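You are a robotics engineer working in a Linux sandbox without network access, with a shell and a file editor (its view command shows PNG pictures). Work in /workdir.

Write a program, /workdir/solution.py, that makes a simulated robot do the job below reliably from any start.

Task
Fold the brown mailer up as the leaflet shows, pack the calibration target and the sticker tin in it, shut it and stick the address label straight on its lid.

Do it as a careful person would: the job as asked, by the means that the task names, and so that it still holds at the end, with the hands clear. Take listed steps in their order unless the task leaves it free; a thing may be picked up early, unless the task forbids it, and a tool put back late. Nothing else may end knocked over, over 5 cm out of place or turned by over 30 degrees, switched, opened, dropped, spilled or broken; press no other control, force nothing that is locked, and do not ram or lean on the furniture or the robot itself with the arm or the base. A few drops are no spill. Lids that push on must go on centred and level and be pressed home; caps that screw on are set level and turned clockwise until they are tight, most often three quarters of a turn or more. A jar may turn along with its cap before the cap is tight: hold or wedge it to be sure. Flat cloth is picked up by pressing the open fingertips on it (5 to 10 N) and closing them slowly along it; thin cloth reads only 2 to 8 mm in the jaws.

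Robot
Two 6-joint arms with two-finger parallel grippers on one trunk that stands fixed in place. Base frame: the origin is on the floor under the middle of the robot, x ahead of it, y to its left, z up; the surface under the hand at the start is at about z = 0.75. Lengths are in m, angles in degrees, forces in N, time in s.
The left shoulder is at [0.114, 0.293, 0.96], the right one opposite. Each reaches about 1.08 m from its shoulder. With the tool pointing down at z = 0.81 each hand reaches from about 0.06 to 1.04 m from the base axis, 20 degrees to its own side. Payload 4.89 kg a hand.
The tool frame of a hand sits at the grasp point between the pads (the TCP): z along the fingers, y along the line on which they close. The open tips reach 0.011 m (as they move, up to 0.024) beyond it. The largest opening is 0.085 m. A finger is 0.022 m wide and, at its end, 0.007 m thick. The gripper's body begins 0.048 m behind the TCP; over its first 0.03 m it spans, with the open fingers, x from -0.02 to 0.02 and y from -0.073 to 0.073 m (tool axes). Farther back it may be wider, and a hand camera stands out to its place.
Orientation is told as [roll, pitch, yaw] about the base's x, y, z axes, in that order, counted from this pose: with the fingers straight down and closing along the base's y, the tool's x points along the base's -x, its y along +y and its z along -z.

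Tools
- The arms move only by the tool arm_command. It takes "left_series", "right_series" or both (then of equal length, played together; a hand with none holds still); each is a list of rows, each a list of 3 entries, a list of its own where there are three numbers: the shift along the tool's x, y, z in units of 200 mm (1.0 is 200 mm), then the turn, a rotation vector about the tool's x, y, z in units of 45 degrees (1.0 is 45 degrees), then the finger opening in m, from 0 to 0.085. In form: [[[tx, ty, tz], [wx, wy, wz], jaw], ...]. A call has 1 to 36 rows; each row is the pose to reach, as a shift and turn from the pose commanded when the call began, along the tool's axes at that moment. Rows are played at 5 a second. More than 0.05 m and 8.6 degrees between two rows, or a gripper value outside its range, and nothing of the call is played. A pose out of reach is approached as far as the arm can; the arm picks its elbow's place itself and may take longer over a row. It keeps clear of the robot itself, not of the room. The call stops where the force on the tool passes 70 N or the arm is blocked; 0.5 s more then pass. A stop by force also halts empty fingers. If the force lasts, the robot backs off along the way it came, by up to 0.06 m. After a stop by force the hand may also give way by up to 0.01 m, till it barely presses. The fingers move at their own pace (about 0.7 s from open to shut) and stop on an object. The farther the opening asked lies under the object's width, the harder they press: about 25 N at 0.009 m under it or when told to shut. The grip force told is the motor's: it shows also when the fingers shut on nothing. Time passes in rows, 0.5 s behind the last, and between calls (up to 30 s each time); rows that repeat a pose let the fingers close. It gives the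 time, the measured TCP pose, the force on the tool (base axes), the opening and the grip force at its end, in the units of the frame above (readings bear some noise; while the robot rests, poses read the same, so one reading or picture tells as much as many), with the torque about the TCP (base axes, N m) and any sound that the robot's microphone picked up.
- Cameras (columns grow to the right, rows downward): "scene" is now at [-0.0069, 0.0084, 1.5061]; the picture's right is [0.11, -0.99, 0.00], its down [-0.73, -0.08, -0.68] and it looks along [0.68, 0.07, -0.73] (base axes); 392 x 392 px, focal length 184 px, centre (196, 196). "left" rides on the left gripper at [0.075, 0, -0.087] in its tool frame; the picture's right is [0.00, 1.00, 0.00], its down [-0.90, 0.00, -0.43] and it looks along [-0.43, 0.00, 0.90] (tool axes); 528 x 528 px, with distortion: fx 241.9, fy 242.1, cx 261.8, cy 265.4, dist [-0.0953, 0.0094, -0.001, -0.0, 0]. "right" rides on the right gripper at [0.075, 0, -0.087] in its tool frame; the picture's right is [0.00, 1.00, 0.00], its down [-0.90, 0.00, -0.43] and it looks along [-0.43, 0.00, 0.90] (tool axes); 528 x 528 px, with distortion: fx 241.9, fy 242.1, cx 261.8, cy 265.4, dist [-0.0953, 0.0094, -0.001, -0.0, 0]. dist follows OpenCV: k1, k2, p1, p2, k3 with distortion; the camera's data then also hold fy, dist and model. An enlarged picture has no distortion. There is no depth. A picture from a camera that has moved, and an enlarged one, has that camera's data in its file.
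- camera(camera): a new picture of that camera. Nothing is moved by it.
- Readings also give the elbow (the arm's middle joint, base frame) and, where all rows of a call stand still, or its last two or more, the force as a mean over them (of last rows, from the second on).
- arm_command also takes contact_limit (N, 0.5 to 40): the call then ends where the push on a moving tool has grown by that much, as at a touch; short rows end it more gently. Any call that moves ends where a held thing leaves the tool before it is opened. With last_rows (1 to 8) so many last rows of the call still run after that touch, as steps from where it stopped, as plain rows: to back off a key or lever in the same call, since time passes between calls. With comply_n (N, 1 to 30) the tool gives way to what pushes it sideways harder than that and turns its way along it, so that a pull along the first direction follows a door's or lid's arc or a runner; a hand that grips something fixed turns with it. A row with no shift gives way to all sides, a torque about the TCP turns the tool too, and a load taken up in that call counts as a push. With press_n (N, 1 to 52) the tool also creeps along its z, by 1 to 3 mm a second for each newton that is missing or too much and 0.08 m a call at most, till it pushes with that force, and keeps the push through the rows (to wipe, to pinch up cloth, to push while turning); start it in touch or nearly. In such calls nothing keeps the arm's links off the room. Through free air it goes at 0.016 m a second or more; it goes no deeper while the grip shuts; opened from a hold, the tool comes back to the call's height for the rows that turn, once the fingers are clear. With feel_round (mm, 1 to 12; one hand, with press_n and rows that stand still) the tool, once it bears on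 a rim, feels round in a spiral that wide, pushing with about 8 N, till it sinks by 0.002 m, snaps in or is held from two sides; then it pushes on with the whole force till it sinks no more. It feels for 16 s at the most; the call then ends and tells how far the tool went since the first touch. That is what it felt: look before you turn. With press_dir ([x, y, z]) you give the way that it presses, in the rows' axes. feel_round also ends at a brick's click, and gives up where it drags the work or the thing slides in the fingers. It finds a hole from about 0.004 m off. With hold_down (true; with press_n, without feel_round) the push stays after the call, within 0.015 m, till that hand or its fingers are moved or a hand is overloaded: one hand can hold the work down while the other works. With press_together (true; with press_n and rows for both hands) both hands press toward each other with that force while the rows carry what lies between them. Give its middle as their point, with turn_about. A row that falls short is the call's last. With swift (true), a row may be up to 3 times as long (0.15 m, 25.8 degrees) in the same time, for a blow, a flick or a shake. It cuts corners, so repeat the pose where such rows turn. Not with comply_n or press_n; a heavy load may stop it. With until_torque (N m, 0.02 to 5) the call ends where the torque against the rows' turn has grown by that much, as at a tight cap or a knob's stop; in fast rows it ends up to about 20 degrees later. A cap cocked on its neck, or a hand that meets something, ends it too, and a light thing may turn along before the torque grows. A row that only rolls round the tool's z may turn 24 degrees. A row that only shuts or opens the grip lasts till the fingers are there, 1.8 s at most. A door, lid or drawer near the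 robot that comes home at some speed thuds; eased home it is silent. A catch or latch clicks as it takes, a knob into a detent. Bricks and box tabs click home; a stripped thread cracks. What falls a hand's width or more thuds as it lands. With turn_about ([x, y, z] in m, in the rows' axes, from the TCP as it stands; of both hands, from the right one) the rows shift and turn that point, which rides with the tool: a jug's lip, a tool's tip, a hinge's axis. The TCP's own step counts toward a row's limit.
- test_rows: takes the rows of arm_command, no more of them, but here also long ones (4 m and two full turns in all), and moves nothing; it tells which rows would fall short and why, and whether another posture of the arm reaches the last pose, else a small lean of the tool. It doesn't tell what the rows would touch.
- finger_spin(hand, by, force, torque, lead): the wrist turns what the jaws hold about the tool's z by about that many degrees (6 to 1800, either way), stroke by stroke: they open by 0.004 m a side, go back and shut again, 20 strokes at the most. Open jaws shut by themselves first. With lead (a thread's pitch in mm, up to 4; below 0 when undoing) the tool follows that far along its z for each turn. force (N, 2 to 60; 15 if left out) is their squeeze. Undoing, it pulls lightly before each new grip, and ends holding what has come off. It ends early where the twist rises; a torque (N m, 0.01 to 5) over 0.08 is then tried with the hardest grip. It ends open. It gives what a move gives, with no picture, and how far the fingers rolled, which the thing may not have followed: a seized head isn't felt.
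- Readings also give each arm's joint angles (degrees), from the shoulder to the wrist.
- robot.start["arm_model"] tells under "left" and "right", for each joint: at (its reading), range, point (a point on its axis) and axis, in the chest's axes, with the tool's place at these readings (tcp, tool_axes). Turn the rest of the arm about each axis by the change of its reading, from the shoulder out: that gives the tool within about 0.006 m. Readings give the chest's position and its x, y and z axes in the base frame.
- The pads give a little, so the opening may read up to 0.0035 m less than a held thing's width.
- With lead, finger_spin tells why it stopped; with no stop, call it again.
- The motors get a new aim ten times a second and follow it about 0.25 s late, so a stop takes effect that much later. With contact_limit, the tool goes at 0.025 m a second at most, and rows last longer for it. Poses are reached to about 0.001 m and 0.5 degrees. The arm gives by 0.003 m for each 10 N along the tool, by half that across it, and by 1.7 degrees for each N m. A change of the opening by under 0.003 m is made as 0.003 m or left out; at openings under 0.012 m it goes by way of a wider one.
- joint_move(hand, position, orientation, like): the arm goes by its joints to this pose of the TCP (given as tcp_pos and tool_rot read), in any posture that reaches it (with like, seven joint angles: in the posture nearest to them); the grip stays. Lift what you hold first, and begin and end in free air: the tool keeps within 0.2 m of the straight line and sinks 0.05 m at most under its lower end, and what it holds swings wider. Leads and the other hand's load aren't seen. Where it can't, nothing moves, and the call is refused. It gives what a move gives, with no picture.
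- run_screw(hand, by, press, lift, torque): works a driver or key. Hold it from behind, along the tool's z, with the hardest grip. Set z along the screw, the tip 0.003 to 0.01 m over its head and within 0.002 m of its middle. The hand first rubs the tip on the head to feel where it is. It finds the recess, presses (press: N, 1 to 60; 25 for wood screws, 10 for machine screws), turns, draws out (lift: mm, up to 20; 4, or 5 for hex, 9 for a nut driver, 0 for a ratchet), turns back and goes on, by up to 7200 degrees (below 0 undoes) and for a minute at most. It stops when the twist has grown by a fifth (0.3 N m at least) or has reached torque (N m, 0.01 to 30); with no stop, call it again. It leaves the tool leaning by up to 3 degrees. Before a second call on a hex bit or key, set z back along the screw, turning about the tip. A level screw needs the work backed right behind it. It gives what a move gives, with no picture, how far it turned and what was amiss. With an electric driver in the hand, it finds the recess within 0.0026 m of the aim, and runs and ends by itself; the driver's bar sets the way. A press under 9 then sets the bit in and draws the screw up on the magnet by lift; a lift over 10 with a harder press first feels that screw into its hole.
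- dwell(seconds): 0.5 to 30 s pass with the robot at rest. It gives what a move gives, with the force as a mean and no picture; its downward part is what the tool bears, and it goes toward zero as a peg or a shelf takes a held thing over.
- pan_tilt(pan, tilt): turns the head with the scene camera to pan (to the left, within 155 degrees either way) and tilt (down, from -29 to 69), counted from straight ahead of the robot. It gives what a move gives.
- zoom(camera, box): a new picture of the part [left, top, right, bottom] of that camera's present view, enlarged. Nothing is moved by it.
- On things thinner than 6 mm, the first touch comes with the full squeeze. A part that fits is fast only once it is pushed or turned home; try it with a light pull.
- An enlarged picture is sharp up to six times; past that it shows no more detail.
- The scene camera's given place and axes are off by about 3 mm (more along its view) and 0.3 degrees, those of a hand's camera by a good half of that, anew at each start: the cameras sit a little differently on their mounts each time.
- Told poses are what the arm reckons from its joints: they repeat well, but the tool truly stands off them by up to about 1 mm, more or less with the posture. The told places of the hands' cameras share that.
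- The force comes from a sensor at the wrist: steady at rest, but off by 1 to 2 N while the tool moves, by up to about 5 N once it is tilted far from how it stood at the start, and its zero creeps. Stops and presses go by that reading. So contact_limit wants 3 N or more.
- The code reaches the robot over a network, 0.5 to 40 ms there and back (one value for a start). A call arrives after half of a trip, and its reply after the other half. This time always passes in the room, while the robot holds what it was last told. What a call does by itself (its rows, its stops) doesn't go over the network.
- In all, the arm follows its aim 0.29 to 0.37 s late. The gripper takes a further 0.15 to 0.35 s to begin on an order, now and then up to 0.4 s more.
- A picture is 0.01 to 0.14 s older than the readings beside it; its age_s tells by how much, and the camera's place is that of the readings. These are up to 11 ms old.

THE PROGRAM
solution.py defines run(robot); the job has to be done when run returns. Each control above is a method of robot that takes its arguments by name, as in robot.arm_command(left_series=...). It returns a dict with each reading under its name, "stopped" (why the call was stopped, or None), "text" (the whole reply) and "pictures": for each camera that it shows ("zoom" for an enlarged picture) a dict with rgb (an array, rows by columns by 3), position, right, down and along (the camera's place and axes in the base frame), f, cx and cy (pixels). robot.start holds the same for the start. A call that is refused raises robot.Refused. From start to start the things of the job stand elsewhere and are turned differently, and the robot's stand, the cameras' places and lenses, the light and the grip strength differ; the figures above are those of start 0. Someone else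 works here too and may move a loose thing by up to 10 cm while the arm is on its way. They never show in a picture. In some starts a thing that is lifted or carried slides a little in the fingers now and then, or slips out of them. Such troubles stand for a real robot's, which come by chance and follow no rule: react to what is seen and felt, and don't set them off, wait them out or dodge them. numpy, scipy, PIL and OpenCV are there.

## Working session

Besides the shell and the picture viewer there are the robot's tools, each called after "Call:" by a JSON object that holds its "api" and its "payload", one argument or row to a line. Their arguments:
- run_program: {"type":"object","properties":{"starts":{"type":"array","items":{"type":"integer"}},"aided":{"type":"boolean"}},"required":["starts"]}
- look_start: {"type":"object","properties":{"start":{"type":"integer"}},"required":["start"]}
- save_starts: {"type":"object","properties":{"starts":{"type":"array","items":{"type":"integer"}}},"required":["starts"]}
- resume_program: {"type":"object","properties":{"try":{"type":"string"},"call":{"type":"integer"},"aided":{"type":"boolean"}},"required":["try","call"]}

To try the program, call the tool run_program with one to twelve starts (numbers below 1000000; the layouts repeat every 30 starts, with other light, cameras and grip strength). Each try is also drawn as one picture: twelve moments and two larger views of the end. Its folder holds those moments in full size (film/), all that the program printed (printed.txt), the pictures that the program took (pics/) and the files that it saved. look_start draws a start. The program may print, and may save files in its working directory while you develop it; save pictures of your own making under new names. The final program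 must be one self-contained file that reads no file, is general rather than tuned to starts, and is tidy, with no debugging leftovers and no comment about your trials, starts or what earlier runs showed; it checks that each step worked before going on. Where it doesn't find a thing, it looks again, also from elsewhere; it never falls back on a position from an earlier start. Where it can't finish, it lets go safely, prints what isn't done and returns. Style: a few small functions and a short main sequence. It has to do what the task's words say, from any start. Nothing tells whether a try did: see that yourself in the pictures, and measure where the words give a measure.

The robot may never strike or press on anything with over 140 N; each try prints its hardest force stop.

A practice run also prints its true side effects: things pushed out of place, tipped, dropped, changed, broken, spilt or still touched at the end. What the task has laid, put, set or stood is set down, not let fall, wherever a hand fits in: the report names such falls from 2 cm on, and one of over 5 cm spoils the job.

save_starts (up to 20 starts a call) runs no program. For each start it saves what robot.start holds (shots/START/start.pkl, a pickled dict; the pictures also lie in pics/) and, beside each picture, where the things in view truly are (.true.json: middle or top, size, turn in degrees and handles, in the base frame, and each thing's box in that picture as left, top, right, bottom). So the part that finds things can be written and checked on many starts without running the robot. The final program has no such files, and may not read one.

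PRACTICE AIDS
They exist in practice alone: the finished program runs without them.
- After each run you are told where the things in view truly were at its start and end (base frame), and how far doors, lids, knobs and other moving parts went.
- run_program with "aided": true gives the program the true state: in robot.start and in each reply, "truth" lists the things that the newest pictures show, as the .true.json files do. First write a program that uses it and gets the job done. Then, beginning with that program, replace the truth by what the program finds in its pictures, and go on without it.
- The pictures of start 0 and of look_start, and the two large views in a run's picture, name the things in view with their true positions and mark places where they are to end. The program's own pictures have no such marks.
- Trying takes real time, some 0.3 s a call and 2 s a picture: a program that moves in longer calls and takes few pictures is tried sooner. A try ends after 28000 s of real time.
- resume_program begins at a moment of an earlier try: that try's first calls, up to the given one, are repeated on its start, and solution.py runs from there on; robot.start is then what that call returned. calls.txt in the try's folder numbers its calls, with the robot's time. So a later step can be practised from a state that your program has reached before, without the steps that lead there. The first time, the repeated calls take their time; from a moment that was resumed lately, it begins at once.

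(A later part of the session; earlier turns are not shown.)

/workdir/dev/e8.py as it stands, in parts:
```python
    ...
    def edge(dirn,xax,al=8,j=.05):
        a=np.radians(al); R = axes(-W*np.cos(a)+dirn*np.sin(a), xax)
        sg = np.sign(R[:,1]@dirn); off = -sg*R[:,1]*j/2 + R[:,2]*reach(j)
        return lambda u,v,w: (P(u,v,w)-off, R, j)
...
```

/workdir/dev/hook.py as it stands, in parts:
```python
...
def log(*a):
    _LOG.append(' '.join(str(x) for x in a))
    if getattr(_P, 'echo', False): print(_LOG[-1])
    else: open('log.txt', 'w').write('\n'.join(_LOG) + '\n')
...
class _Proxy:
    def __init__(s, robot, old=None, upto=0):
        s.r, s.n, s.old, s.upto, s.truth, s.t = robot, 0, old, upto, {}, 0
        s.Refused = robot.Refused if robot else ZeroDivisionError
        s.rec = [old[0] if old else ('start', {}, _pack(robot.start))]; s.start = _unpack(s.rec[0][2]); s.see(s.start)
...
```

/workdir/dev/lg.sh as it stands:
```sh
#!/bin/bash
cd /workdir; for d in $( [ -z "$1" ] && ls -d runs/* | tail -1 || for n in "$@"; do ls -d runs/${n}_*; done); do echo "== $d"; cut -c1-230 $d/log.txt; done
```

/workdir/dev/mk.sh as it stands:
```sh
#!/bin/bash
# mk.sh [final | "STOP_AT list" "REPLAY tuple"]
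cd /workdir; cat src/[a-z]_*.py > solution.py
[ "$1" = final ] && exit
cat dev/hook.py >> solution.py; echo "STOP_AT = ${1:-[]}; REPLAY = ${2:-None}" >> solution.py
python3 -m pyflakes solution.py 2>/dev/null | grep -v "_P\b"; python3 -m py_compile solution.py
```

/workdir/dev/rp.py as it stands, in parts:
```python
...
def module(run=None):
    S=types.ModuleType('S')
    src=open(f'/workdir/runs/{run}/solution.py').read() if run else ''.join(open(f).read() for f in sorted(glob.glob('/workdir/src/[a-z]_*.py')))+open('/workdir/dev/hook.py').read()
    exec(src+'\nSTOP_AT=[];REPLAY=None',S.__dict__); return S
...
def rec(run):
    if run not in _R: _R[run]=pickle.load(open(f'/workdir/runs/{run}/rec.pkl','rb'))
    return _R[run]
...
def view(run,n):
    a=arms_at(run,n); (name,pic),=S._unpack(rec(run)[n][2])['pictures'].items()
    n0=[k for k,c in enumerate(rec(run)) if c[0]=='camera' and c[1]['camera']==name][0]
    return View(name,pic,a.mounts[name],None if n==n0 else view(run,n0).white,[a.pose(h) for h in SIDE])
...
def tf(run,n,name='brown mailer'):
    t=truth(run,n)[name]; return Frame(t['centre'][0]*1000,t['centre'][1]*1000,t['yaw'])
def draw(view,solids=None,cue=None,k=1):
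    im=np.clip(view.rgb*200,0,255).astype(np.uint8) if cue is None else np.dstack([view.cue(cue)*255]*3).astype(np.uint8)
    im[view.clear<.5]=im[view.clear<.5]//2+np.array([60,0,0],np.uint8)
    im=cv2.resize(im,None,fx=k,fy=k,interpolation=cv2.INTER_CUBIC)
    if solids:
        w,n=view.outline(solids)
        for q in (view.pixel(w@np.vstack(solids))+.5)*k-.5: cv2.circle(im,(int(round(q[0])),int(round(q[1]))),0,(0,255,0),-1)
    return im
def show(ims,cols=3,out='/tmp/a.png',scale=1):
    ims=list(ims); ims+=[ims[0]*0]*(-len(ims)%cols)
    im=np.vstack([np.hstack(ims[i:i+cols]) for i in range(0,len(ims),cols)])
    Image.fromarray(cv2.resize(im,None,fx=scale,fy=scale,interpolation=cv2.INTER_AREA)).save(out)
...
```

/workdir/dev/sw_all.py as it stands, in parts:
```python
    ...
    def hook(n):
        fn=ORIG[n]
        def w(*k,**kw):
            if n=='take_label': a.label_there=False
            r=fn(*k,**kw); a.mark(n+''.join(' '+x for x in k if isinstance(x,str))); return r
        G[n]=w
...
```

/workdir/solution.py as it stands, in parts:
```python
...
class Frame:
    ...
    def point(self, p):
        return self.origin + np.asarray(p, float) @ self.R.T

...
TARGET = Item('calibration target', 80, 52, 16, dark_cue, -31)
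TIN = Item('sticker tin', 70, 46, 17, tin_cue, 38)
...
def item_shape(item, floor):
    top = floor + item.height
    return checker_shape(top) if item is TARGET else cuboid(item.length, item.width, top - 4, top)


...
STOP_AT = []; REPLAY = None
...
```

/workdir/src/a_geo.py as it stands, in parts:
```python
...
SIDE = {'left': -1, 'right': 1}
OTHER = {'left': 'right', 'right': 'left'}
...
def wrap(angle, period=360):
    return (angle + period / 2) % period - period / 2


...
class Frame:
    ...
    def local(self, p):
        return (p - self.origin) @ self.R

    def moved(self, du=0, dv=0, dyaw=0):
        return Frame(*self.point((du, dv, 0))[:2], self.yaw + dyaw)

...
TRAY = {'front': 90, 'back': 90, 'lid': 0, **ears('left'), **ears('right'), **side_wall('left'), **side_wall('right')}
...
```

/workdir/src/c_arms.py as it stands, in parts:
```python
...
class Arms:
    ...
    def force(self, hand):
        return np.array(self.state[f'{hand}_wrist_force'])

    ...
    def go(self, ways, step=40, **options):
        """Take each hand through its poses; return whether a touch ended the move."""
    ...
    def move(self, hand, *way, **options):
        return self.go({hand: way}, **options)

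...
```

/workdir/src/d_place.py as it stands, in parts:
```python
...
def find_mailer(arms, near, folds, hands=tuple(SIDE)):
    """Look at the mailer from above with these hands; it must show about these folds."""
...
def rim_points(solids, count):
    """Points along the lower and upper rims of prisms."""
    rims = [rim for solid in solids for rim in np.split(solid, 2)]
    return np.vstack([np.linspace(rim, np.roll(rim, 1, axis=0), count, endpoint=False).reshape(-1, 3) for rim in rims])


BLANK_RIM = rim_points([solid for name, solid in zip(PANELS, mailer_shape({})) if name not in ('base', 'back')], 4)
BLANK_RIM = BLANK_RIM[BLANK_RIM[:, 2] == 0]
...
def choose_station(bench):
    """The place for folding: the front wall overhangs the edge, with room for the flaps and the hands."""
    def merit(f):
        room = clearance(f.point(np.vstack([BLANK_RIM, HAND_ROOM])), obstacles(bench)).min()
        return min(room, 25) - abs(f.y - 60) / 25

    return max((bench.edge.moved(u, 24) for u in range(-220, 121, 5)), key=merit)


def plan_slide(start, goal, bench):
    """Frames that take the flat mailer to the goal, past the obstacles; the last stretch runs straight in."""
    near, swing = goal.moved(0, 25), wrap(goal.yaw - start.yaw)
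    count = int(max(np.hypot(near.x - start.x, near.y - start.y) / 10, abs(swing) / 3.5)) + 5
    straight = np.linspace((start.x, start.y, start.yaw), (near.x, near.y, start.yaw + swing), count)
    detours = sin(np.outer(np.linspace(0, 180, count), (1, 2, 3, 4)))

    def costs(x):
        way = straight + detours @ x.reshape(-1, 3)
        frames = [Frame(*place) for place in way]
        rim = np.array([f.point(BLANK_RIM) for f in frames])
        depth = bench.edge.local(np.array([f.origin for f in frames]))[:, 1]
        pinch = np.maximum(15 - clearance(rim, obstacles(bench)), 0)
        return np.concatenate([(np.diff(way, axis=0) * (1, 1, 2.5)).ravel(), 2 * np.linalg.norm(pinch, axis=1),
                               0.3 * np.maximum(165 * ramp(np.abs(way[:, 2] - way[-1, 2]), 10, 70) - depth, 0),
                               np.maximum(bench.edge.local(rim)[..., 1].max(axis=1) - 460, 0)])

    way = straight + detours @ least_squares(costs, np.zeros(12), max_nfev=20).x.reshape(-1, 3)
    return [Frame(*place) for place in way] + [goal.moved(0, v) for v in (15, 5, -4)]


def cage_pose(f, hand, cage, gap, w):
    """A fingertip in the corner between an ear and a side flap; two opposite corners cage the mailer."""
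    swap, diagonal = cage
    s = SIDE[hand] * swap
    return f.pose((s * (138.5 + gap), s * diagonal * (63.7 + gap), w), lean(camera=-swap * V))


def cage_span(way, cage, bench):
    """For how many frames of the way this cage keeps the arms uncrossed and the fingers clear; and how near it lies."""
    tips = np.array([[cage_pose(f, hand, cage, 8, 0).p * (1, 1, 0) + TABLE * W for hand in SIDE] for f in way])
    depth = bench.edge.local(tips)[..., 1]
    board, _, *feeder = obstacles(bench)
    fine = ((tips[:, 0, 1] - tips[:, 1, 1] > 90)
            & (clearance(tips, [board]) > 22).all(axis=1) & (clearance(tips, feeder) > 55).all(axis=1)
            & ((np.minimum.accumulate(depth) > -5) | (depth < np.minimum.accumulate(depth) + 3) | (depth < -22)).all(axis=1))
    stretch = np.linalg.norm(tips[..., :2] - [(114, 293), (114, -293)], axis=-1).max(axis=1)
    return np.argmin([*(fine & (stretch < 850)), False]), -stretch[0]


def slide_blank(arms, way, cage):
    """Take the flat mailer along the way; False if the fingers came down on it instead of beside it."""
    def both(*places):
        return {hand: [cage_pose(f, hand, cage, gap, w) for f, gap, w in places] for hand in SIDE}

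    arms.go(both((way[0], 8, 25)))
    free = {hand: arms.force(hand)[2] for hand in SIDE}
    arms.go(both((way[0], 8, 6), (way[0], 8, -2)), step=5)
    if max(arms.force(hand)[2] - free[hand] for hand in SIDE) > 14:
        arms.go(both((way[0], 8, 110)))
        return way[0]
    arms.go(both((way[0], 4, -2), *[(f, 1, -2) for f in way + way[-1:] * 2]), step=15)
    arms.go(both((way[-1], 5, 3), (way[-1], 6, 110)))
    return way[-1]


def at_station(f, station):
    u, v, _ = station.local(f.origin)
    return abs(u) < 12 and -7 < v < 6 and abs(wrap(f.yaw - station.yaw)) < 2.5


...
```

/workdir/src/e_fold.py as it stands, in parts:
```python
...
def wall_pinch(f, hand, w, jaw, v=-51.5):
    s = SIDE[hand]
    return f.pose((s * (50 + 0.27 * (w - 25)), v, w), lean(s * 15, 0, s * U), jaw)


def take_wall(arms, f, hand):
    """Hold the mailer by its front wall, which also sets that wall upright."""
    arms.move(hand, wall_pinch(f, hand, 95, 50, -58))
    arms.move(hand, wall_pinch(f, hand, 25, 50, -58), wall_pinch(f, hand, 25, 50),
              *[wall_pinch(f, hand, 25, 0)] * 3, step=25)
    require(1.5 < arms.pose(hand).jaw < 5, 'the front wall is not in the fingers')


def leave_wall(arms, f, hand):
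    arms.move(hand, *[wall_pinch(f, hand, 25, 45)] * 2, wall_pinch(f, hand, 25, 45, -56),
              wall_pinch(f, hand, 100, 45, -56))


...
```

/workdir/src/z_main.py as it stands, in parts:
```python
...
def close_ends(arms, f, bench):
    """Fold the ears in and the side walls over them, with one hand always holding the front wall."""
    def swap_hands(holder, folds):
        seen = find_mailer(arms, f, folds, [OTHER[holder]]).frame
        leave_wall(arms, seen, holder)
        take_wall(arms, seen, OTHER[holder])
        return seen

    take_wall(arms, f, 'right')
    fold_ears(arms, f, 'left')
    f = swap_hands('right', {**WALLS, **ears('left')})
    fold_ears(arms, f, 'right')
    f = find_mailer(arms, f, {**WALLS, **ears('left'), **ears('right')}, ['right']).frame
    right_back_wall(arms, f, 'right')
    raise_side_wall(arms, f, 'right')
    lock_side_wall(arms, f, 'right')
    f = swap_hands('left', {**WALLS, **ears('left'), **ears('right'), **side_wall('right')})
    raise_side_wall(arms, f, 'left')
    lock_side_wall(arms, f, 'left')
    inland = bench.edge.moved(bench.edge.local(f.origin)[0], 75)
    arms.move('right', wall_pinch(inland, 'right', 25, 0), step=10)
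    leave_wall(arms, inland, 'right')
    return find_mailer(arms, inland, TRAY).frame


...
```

```bash
cd /workdir; python3 - <<'E'
p='/workdir/src/d_place.py'; s=open(p).read()
a=s.index('def slide_blank'); b=s.index('def at_station')
s=s[:a]+'''def slide_blank(arms, way, cage):
    """Take the flat mailer along the way until something resists; return where it should now be."""
    def both(*places):
        return {hand: [cage_pose(f, hand, cage, gap, w) for f, gap, w in places] for hand in SIDE}

    arms.go(both((way[0], 8, 25)))
    free = {hand: arms.force(hand)[2] for hand in SIDE}
    arms.go(both((way[0], 8, 6), (way[0], 8, -2)), step=5)
    if max(arms.force(hand)[2] - free[hand] for hand in SIDE) < 14:
        arms.go(both((way[0], 4, -2), *[(f, 1, -2) for f in way + way[-1:]]), step=15, contact_limit=25)
    end = min(way, key=lambda f: sum(np.linalg.norm(pose.p - arms.pose(hand).p)
                                     for hand, (pose,) in both((f, 1, -2)).items()))
    arms.go(both((end, 5, 4), (end, 6, 110)))
    return end


'''+s[b:]
s=s.replace("(depth < -22)","(depth < -34)")
s=s.replace("return max((bench.edge.moved(u, 24) for","return max((bench.edge.moved(u, STATION_DEPTH) for")
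s=s.replace("BLANK_RIM = rim_points(","STATION_DEPTH = 22\nBLANK_RIM = rim_points(",1)
s=s.replace("return abs(u) < 12 and -7 < v < 6 and abs(wrap(f.yaw - station.yaw)) < 2.5","return abs(u) < 12 and -8 < v < 12 and abs(wrap(f.yaw - station.yaw)) < 4")
s=s.replace("for v in (15, 5, -4)]","for v in (15, 5, -2)]")
open(p,'w').write(s)
p='/workdir/src/e_fold.py'; s=open(p).read()
s=s.replace('''def leave_wall(''','''def square_up(arms, f, hand, edge, depth=STATION_DEPTH):
    """Set the held mailer square to the table's edge, with its middle this far behind it."""
    goal = edge.moved(edge.local(f.origin)[0], depth)
    arms.move(hand, wall_pinch(goal, hand, 25, 0), step=10)
    return goal


def leave_wall(''')
open(p,'w').write(s)
p='/workdir/src/z_main.py'; s=open(p).read()
s=s.replace('''        take_wall(arms, seen, OTHER[holder])
        return seen

    take_wall(arms, f, 'right')
''','''        take_wall(arms, seen, OTHER[holder])
        return square_up(arms, seen, OTHER[holder], bench.edge)

    take_wall(arms, f, 'right')
    f = square_up(arms, f, 'right', bench.edge)
''')
s=s.replace('''    inland = bench.edge.moved(bench.edge.local(f.origin)[0], 75)
    arms.move('right', wall_pinch(inland, 'right', 25, 0), step=10)
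    leave_wall(arms, inland, 'right')
    return find_mailer(arms, inland, TRAY).frame
''','''    f = square_up(arms, f, 'right', bench.edge, 75)
    leave_wall(arms, f, 'right')
    return find_mailer(arms, f, TRAY).frame
''')
open(p,'w').write(s)
p='/workdir/dev/hook.py'; s=open(p).read()
s=s.replace("getattr(_P, 'echo', False)","_P.echo").replace("s.Refused = robot","s.echo = False; s.Refused = robot")
open(p,'w').write(s)
E
dev/mk.sh
```

```text
(no output)
```

Call:
{"api": "run_program", "payload": {
  "starts": [0,1],
  "aided": true
}}

```text
start 0: the program ran to its end; ended at 482 s after 236 calls; force stops 0; side effects: none; picture: runs/038_start0/film.png
truly, at the start (base frame, m): brown mailer middle [0.668, 0.173, 0.751], turned -119.0 degrees; calibration target middle [0.735, 0.479, 0.766], turned -102.0 degrees; brown mailer inside top [0.671, 0.171, 0.753], turned -119.0 degrees; sticker tin middle [0.818, 0.454, 0.766], turned -114.0 degrees; address label middle [0.674, -0.185, 0.825], turned -76.0 degrees; brown mailer right inner wall middle [0.579, 0.014, 0.751], turned to -0.0 degrees (shut 90.0, open 0.0); brown mailer left front ear middle [0.651, 0.305, 0.751], turned to -0.0 degrees (shut 90.0, open 0.0); brown mailer right wall top middle [0.594, 0.042, 0.751], turned to -0.0 degrees (shut 90.0, open 0.0); kitting board middle [0.772, 0.468, 0.754], turned -107.0 degrees; brown mailer right outer wall middle [0.61, 0.07, 0.751], turned to -0.0 degrees (shut 90.0, open 0.0); brown mailer right back ear middle [0.684, 0.04, 0.751], turned to 0.0 degrees (shut 90.0, open 0.0); label feeder middle [0.733, -0.17, 0.787], turned -76.0 degrees; brown mailer right front ear middle [0.546, 0.118, 0.751], turned to -0.0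 degrees (shut 90.0, open 0.0); brown mailer left inner wall middle [0.756, 0.331, 0.751], turned to -0.0 degrees (shut 90.0, open 0.0); brown mailer left wall top middle [0.741, 0.304, 0.751], turned to -0.0 degrees (shut 90.0, open 0.0); brown mailer left outer wall middle [0.725, 0.275, 0.751], turned to -0.0 degrees (shut 90.0, open 0.0)
truly, at the end (base frame, m): address label middle [0.557, 0.039, 0.809], turned -88.0 degrees; brown mailer right wall top middle [0.558, -0.027, 0.81], turned to 84.9 degrees (shut 90.0, open 0.0); brown mailer left wall top middle [0.556, 0.143, 0.81], turned to 89.8 degrees (shut 90.0, open 0.0); brown mailer right lid wing middle [0.559, -0.017, 0.786], turned to 95.1 degrees (shut 90.0, open 0.0); brown mailer left lid wing middle [0.557, 0.133, 0.786], turned to 96.8 degrees (shut 90.0, open 0.0); brown mailer right outer wall middle [0.558, -0.03, 0.781], turned to 89.5 degrees (shut 90.0, open 0.0); brown mailer left outer wall middle [0.556, 0.147, 0.781], turned to 89.5 degrees (shut 90.0, open 0.0); brown mailer right inner wall middle [0.558, -0.023, 0.782], turned to 94.4 degrees (shut 90.0, open 0.0); brown mailer left inner wall middle [0.556, 0.139, 0.781], turned to 89.5 degrees (shut 90.0, open 0.0); brown mailer lid middle [0.558, 0.058, 0.807], turned to 91.5 degrees (shut 90.0, open 0.0); brown mailer back wall middle [0.608, 0.059, 0.781], turned to 91.2 degrees (shut 90.0, open 0.0); brown mailer front wall middle [0.505, 0.057, 0.78], turned to 89.3 degrees (shut 90.0, open 0.0); brown mailer tuck flap middle [0.508, 0.057, 0.779], turned to 88.0 degrees (shut 90.0, open 0.0); label feeder middle [0.733, -0.17, 0.787], turned -76.0 degrees; kitting board middle [0.772, 0.468, 0.754], turned -107.0 degrees
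truly, parts that move: brown mailer right inner wall turns from 90 (shut) to 0 (open) degrees: -0 at the start, -0 to 109.5 on the way, 94.4 at the end; brown mailer left front ear turns from 90 (shut) to 0 (open) degrees: -0 at the start, -9.5 to 111.7 on the way, 89.4 at the end; brown mailer right wall top turns from 90 (shut) to 0 (open) degrees: -0 at the start, -0.9 to 91.1 on the way, 84.9 at the end; brown mailer right outer wall turns from 90 (shut) to 0 (open) degrees: -0 at the start, -0 to 90.4 on the way, 89.5 at the end; brown mailer right back ear turns from 90 (shut) to 0 (open) degrees: 0 at the start, -25.2 to 154.3 on the way, 89.5 at the end; brown mailer right front ear turns from 90 (shut) to 0 (open) degrees: -0 at the start, -9.5 to 114.6 on the way, 89.4 at the end; brown mailer left inner wall turns from 90 (shut) to 0 (open) degrees: -0 at the start, -0 to 109.9 on the way, 89.5 at the end; brown mailer left wall top turns from 90 (shut) to 0 (open) degrees: -0 at the start, -0 to 98.2 on the way, 89.8 at the end

start 1: the program ran to its end; ended at 494 s after 238 calls; force stops 0; side effects: none; picture: runs/038_start1/film.png
truly, at the start (base frame, m): brown mailer middle [0.668, 0.019, 0.751], turned 0.0 degrees; calibration target middle [0.604, 0.434, 0.766], turned 81.0 degrees; brown mailer inside top [0.668, 0.023, 0.753], turned 0.0 degrees; sticker tin middle [0.52, 0.454, 0.766], turned 69.0 degrees; address label middle [0.548, -0.218, 0.825], turned -100.0 degrees; brown mailer left lid wing middle [0.571, 0.179, 0.751], turned to 0.0 degrees (shut 90.0, open 0.0); label feeder middle [0.608, -0.229, 0.787], turned -100.0 degrees; kitting board middle [0.567, 0.443, 0.754], turned 76.0 degrees; brown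 mailer tuck flap middle [0.669, 0.254, 0.751], turned to -0.0 degrees (shut 90.0, open 0.0); brown mailer lid middle [0.669, 0.178, 0.751], turned to -0.0 degrees (shut 90.0, open 0.0); brown mailer left back ear middle [0.561, 0.099, 0.751], turned to 0.0 degrees (shut 90.0, open 0.0); brown mailer left front ear middle [0.56, -0.06, 0.751], turned to -0.0 degrees (shut 90.0, open 0.0); brown mailer front wall middle [0.668, -0.061, 0.751], turned to 0.0 degrees (shut 90.0, open 0.0); brown mailer back wall middle [0.668, 0.1, 0.751], turned to -0.0 degrees (shut 90.0, open 0.0); brown mailer left outer wall middle [0.55, 0.019, 0.751], turned to -0.0 degrees (shut 90.0, open 0.0); brown mailer left wall top middle [0.518, 0.02, 0.751], turned to -0.0 degrees (shut 90.0, open 0.0)
truly, at the end (base frame, m): address label middle [0.504, 0.09, 0.809], turned -90.0 degrees; brown mailer right wall top middle [0.504, 0.024, 0.81], turned to 89.3 degrees (shut 90.0, open 0.0); brown mailer left wall top middle [0.503, 0.194, 0.81], turned to 90.3 degrees (shut 90.0, open 0.0); brown mailer right lid wing middle [0.505, 0.034, 0.786], turned to 96.2 degrees (shut 90.0, open 0.0); brown mailer right outer wall middle [0.504, 0.02, 0.781], turned to 89.5 degrees (shut 90.0, open 0.0); brown mailer left lid wing middle [0.504, 0.184, 0.786], turned to 95.8 degrees (shut 90.0, open 0.0); brown mailer right inner wall middle [0.504, 0.028, 0.781], turned to 90.0 degrees (shut 90.0, open 0.0); brown mailer left outer wall middle [0.503, 0.198, 0.781], turned to 89.5 degrees (shut 90.0, open 0.0); brown mailer left inner wall middle [0.503, 0.19, 0.781], turned to 89.0 degrees (shut 90.0, open 0.0); brown mailer lid middle [0.504, 0.109, 0.807], turned to 91.5 degrees (shut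 90.0, open 0.0); brown mailer back wall middle [0.554, 0.109, 0.781], turned to 91.1 degrees (shut 90.0, open 0.0); brown mailer front wall middle [0.452, 0.109, 0.78], turned to 89.3 degrees (shut 90.0, open 0.0); brown mailer tuck flap middle [0.455, 0.109, 0.779], turned to 88.0 degrees (shut 90.0, open 0.0); label feeder middle [0.608, -0.229, 0.787], turned -100.0 degrees; kitting board middle [0.567, 0.443, 0.754], turned 76.0 degrees
truly, parts that move: brown mailer left lid wing turns from 90 (shut) to 0 (open) degrees: 0 at the start, 0 to 167.5 on the way, 95.8 at the end; brown mailer tuck flap turns from 90 (shut) to 0 (open) degrees: -0 at the start, -0.2 to 108.6 on the way, 88 at the end; brown mailer lid turns from 90 (shut) to 0 (open) degrees: -0 at the start, -0.1 to 91.5 on the way, 91.5 at the end; brown mailer left back ear turns from 90 (shut) to 0 (open) degrees: 0 at the start, -30.2 to 152.3 on the way, 89.4 at the end; brown mailer left front ear turns from 90 (shut) to 0 (open) degrees: -0 at the start, -8.6 to 112.2 on the way, 89.4 at the end; brown mailer front wall turns from 90 (shut) to 0 (open) degrees: 0 at the start, -0.9 to 139 on the way, 89.3 at the end; brown mailer back wall turns from 90 (shut) to 0 (open) degrees: -0 at the start, -0.1 to 149 on the way, 91.1 at the end; brown mailer left outer wall turns from 90 (shut) to 0 (open) degrees: -0 at the start, -0 to 90.4 on the way, 89.5 at the end
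```

```bash
cd /workdir; dev/lg.sh 038
```

```text
== runs/038_start0
#0 0s survey
   #4 feeder (727.5,-169.9,284.2) err(-1.4,-5.4,0.2) sup 0.67
   edge 492.0 -89.8 board (769.2,466.6,72.9) err(2.1,-2.2,-0.1) blank (667.7,172.9,241.0) err(0.2,-0.2,-0.0) [ 1.19  2.1   3.69  0.04  0.01 -0.32] [ 1.25  3.38 -0.02  0.12  0.11 -0.35]
#8 12s bring_to_station
   #12 mailer (668.6,173.5,241.0) err(-0.8,0.3,0.0) sup 0.94 | 
   #16 mailer (668.8,172.7,241.5) err(-0.1,0.9,0.5) sup 0.84 | 
#16 21s slide_blank
   #24 mailer (515.6,61.0,-90.6) err(-1.1,0.6,0.4) sup 0.95 | 
#24 40s raise_front_wall
   #27 stopped in row 3 (left hand): the force on the tool changed by as much
#31 65s crease_back_wall
   #35 stopped in row 3 (left hand): the force on the tool changed by as much
   #44 mailer (516.1,58.8,-90.5) err(-0.8,1.1,0.5) sup 0.94 front=81 back=31 lid=6 | front80 back34
#44 92s raise_back_wall
   #47 stopped in row 3 (right hand): the force on the tool changed by as muc
   #58 mailer (514.4,59.3,-90.0) err(-1.3,0.4,-0.0) sup 0.92 front=81 back=84 lid=3 | Rbe-10 front80 Lbe-10 back86
#61 134s fold_ears left
   #68 mailer (515.4,57.9,-89.7) err(-0.9,0.4,0.3) sup 0.95 front=86 back=76 lid=1 | Lfe88 Rbe-10 front90 Lbe83 back78
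#72 164s fold_ears right
   #79 mailer (515.1,59.3,-89.7) err(-1.3,1.1,0.3) sup 0.95 front=85 back=76 lid=1 | Lfe87 Rbe84 Rfe87 front90 Lbe83 back77
#79 186s right_back_wall right
#82 196s raise_side_wall right
#86 206s lock_side_wall right
   #97 stopped in row 4 (right hand): the force on the tool changed by as muc heard: click
   #101 mailer (514.3,58.9,-89.7) err(0.1,0.3,0.3) sup 0.95 front=88 back=87 lid=2 | Rin94 Lfe87 Rtop85 Rout90 Rbe89 Rfe89 front90 Lbe83 back88
#105 235s raise_side_wall left
#109 247s lock_side_wall left
   #120 stopped in row 4 (left hand): the force on the tool changed by as much heard: click
   #127 mailer (568.8,60.1,-89.7) err(-1.1,0.8,0.3) sup 0.98 front=91 back=89 lid=1 | Rin94 Lfe89 Rtop85 Rout90 Rbe89 Rfe89 Lin89 Ltop90 Lout90 front90 Lbe89 back88
#127 274s pack calibration target
   #130 calibration target (736.6,479.5,258.2) err(-0.8,1.4,0.2) sup 0.94
#130 278s pick calibration target
   #133 calibration target (736.4,488.8,78.2) err(-9.9,-0.7,0.2) sup 0.91
   #141 mailer (569.0,59.3,-89.7) err(-0.3,1.0,0.3) sup 0.98 front=91 back=89 lid=1 | Rin94 Lfe89 Rtop85 Rout90 Rbe89 Rfe89 Lin89 Ltop90 Lout90 front90 Lbe89 back89
#141 298s put calibration target
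   #143 stopped in row 7 (left hand): the force on the tool changed by as much
   #147 calibration target (563.9,90.9,180.0) err(-0.9,-0.9,0.0) sup 0.94
#147 308s pack sticker tin
   #150 sticker tin (815.0,457.1,66.4) err(-1.6,-4.0,0.4) sup 0.70
#150 312s pick sticker tin
   #153 sticker tin (815.5,452.6,66.2) err(2.3,-1.7,0.2) sup 0.73
   #161 mailer (568.7,59.3,-89.7) err(-0.3,0.7,0.3) sup 0.98 front=90 back=89 lid=1 | Rin94 Lfe89 Rtop85 Rout90 Rbe89 Rfe89 Lin89 Ltop90 Lout90 front90 Lbe89 back89
#161 329s put sticker tin
   #163 stopped in row 8 (left hand): the force on the tool changed by as much
   #167 sticker tin (575.3,23.6,1.1) err(-0.3,-1.6,0.1) sup 0.65
#167 338s shut
   #171 mailer (568.5,59.9,-89.7) err(-0.9,0.5,0.3) sup 0.98 front=91 back=89 lid=1 | Rin94 Lfe89 Rtop85 Rout90 Rbe89 Rfe89 Lin89 Ltop90 Lout90 front90 Lbe89 back89
#171 340s fold_wing right
#177 360s fold_wing left
   #187 mailer (568.3,59.3,-89.3) err(-1.3,1.3,-0.3) sup 0.96 front=91 back=88 lid=3 | Rin94 Lfe89 Rtop85 Rout90 Rbe89 Rfe89 Lin89 Ltop90 Lout90 front90 Lbe89 back90 Rwing95 Lwing97
#187 383s crease_tuck
#192 399s close_lid
   #203 mailer (558.1,59.6,-88.9) err(-1.5,1.1,0.1) sup 0.81 front=91 back=91 lid=78 | Rin94 Lfe89 Rtop85 Rout90 Rbe90 Rfe89 Lin90 Ltop90 Lout90 front89 Lbe89 back91 Rwing95 lid92 Lwing97 tuck88
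#203 425s stick_label
   #206 feeder (730.5,-169.2,284.7) err(-1.4,-2.2,0.7) sup 0.61
   #209 label (675.5,-183.6,284.8) err(-1.0,1.8,0.8) sup 0.90
#209 430s take_label
   #216 mailer (557.7,60.0,-88.9) err(-2.0,0.8,0.1) sup 0.98 front=90 back=91 lid=86 | Rin94 Lfe89 Rtop85 Rout90 Rbe90 Rfe89 Lin90 Ltop90 Lout90 front89 Lbe89 back91 Rwing95 lid92 Lwing97 tuck88
#216 444s lay_label
   #219 label (556.8,37.0,-87.5) err(0.9,-3.3,0.5) tilt35 sup 0.84
   #222 stopped in row 7 (left hand): the force on the tool changed by as much
#225 462s press_label
   #227 stopped in row 5 (left hand): the force on the tool changed by as much
   #233 mailer (558.0,59.5,-88.8) err(-1.4,1.0,0.2) sup 0.93 front=90 back=90 lid=81 | Rin94 Lfe89 Rtop85 Rout90 Rbe90 Rfe89 Lin90 Ltop90 Lout90 front89 Lbe89 back91 Rwing95 lid92 Lwing97 tuck88
   #236 label (558.6,40.5,-87.5) err(-1.4,1.7,0.5) tilt3 sup 0.95
PRINT The mailer is folded, packed, shut and labelled.
end #236 482s real 523s cpu 22s | Rin94 Lfe89 Rtop85 Rout90 Rbe90 Rfe89 Lin90 Ltop90 Lout90 front89 Lbe89 back91 Rwing95 lid92 Lwing97 tuck88
== runs/038_start1
#0 0s survey
   #4 feeder (610.8,-229.5,260.1) err(0.1,2.8,0.1) sup 0.69
   edge 442.0 -90.0 board (567.0,440.3,76.4) err(-2.6,-0.7,0.4) blank (667.7,19.6,-0.2) err(-0.3,0.6,-0.2) [ 2.    0.37  3.5   0.13 -0.05  0.03] [ 2.02  2.13  1.4   0.43 -0.02  0.02]
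#8 10s bring_to_station
   #12 mailer (668.4,19.6,-0.2) err(0.4,0.6,-0.2) sup 0.96 | 
   #16 mailer (666.6,20.0,-0.4) err(-1.4,1.0,-0.4) sup 0.84 | 
#16 21s slide_blank
   #25 mailer (466.7,111.7,-88.8) err(-0.7,-0.3,0.2) sup 0.90 | 
#25 47s raise_front_wall
   #28 stopped in row 3 (left hand): the force on the tool changed by as much
#32 72s crease_back_wall
   #36 stopped in row 3 (left hand): the force on the tool changed by as much
   #45 mailer (467.0,108.2,-88.9) err(-0.2,0.0,0.1) sup 0.96 front=81 back=31 lid=5 | front80 back35
#45 99s raise_back_wall
   #48 stopped in row 3 (right hand): the force on the tool changed by as muc
   #59 mailer (465.6,108.6,-88.5) err(-0.6,-0.4,0.5) sup 0.88 front=81 back=86 lid=3 | Lbe-13 front80 back88 Rbe-13
#62 141s fold_ears left
   #69 mailer (463.2,107.7,-90.0) err(-0.7,-0.8,0.0) sup 0.92 front=86 back=76 lid=2 | Lbe83 Lfe87 front90 back78 Rbe-13
#73 171s fold_ears right
   #80 mailer (464.2,108.4,-89.8) err(-0.4,-0.8,0.2) sup 0.87 front=87 back=77 lid=1 | Lbe83 Lfe87 front90 back78 Rfe88 Rbe83
#80 193s right_back_wall right
#83 203s raise_side_wall right
#87 214s lock_side_wall right
   #98 stopped in row 4 (right hand): the force on the tool changed by as muc heard: click
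   #102 mailer (464.6,107.7,-90.0) err(0.3,-0.4,-0.0) sup 0.97 front=84 back=88 lid=1 | Lbe83 Lfe87 front90 back88 Rfe89 Rout90 Rbe89 Rtop90 Rin90
#106 245s raise_side_wall left
#110 257s lock_side_wall left
   #121 stopped in row 4 (left hand): the force on the tool changed by as much heard: click
   #128 mailer (517.4,108.3,-90.1) err(-0.3,0.4,-0.1) sup 0.98 front=91 back=89 lid=1 | Lbe89 Lfe89 front90 back88 Lout90 Ltop90 Rfe89 Rout90 Rbe89 Rtop89 Rin90 Lin89
#128 285s pack calibration target
   #131 calibration target (604.2,433.7,81.4) err(-0.2,-0.3,0.4) sup 0.94
#131 288s pick calibration target
   #134 calibration target (604.0,434.7,81.3) err(0.6,0.1,0.3) sup 0.97
   #142 mailer (517.7,107.8,-90.1) err(0.2,0.7,-0.1) sup 0.97 front=90 back=89 lid=0 | Lbe89 Lfe89 front90 back89 Lout90 Ltop90 Rfe89 Rout90 Rbe89 Rtop89 Rin90 Lin89
#142 308s put calibration target
   #144 stopped in row 7 (left hand): the force on the tool changed by as much
   #148 calibration target (522.0,138.3,-0.5) err(1.0,0.3,0.5) sup 0.94
#148 317s pack sticker tin
   #151 sticker tin (521.4,453.4,69.1) err(-0.1,-1.5,0.1) sup 0.90
#151 321s pick sticker tin
   #154 sticker tin (519.2,451.0,69.4) err(-3.1,-0.3,0.4) sup 0.73
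   #162 mailer (517.6,107.9,-90.1) err(0.1,0.6,-0.1) sup 0.98 front=90 back=89 lid=1 | Lbe89 Lfe89 front90 back89 Lout90 Ltop90 Rfe89 Rout90 Rbe89 Rtop89 Rin90 Lin89
#162 338s put sticker tin
   #164 stopped in row 7 (left hand): the force on the tool changed by as much
   #168 sticker tin (526.2,71.4,0.9) err(-0.8,0.4,0.9) sup 0.74
#168 347s shut
   #172 mailer (517.5,108.3,-90.0) err(-0.3,0.5,-0.0) sup 0.98 front=91 back=89 lid=1 | Lbe89 Lfe89 front90 back89 Lout90 Ltop90 Rfe89 Rout90 Rbe89 Rtop89 Rin90 Lin89
#172 350s fold_wing right
#178 369s fold_wing left
   #188 mailer (517.2,108.8,-90.1) err(-0.8,0.2,-0.1) sup 0.96 front=91 back=87 lid=3 | Lwing96 Lbe89 Lfe89 front90 back90 Lout90 Ltop90 Rwing96 Rfe89 Rout90 Rbe89 Rtop89 Rin90 Lin89
#188 392s crease_tuck
#193 408s close_lid
   #197 stopped in row 2 (right hand): the held thing left the tool; the comma
   #198 stopped in row 4 (right hand): the force on the tool changed by as muc
   #205 mailer (504.0,109.4,-89.4) err(-0.4,1.0,0.6) sup 0.99 front=91 back=90 lid=86 | Lwing96 tuck88 lid92 Lbe89 Lfe89 front89 back91 Lout90 Ltop90 Rwing96 Rfe89 Rout90 Rbe89 Rtop89 Rin90 Lin89
#205 434s stick_label
   #208 feeder (608.5,-228.1,260.0) err(-0.9,0.4,-0.0) sup 0.65
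   #211 label (550.2,-217.1,259.9) err(-1.3,2.0,-0.1) sup 0.92
#211 441s take_label
   #218 mailer (503.7,109.9,-89.4) err(-0.9,0.7,0.6) sup 0.97 front=91 back=90 lid=85 | Lwing96 tuck88 lid92 Lbe89 Lfe89 front89 back91 Lout90 Ltop90 Rwing96 Rfe89 Rout90 Rbe89 Rtop89 Rin90 Lin89
#218 455s lay_label
   #221 label (505.5,86.5,-89.2) err(0.5,-1.5,0.8) tilt35 sup 0.84
   #224 stopped in row 7 (left hand): the force on the tool changed by as much
#227 474s press_label
   #229 stopped in row 6 (left hand): the force on the tool changed by as much
   #235 mailer (504.0,109.2,-89.3) err(-0.2,-0.0,-0.3) sup 0.96 front=90 back=90 lid=82 | Lwing96 tuck88 lid92 Lbe89 Lfe89 front89 back91 Lout90 Ltop90 Rwing96 Rfe89 Rout90 Rbe89 Rtop89 Rin90 Lin89
   #238 label (505.4,90.4,-89.8) err(-0.4,1.4,0.2) tilt3 sup 0.95
PRINT The mailer is folded, packed, shut and labelled.
end #238 494s real 539s cpu 23s | Lwing96 tuck88 lid92 Lbe89 Lfe89 front89 back91 Lout90 Ltop90 Rwing96 Rfe89 Rout90 Rbe89 Rtop89 Rin90 Lin89
```

```bash
cd /workdir; mkdir -p keep; cat src/[a-z]_*.py > keep/v1.py
cat > /tmp/t.py <<'E'
import sys; sys.path.insert(0,'/workdir/dev')
from rp import *
ims=[]
for n,name,item,fl in ((133,'calibration target',TARGET,8),(153,'sticker tin',TIN,8),(167,'sticker tin',TIN,3)):
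    v=view('038_start0',n); so=[tf('038_start0',n,name).point(s) for s in item_shape(item,fl)]; ims+=[draw(v,so,k=2)[150:600,300:750],draw(v,None,item.cue,k=2)[150:600,300:750]]
show(ims[::2]+ims[1::2],3)
E
python3 /tmp/t.py
```

```text
(no output)
```

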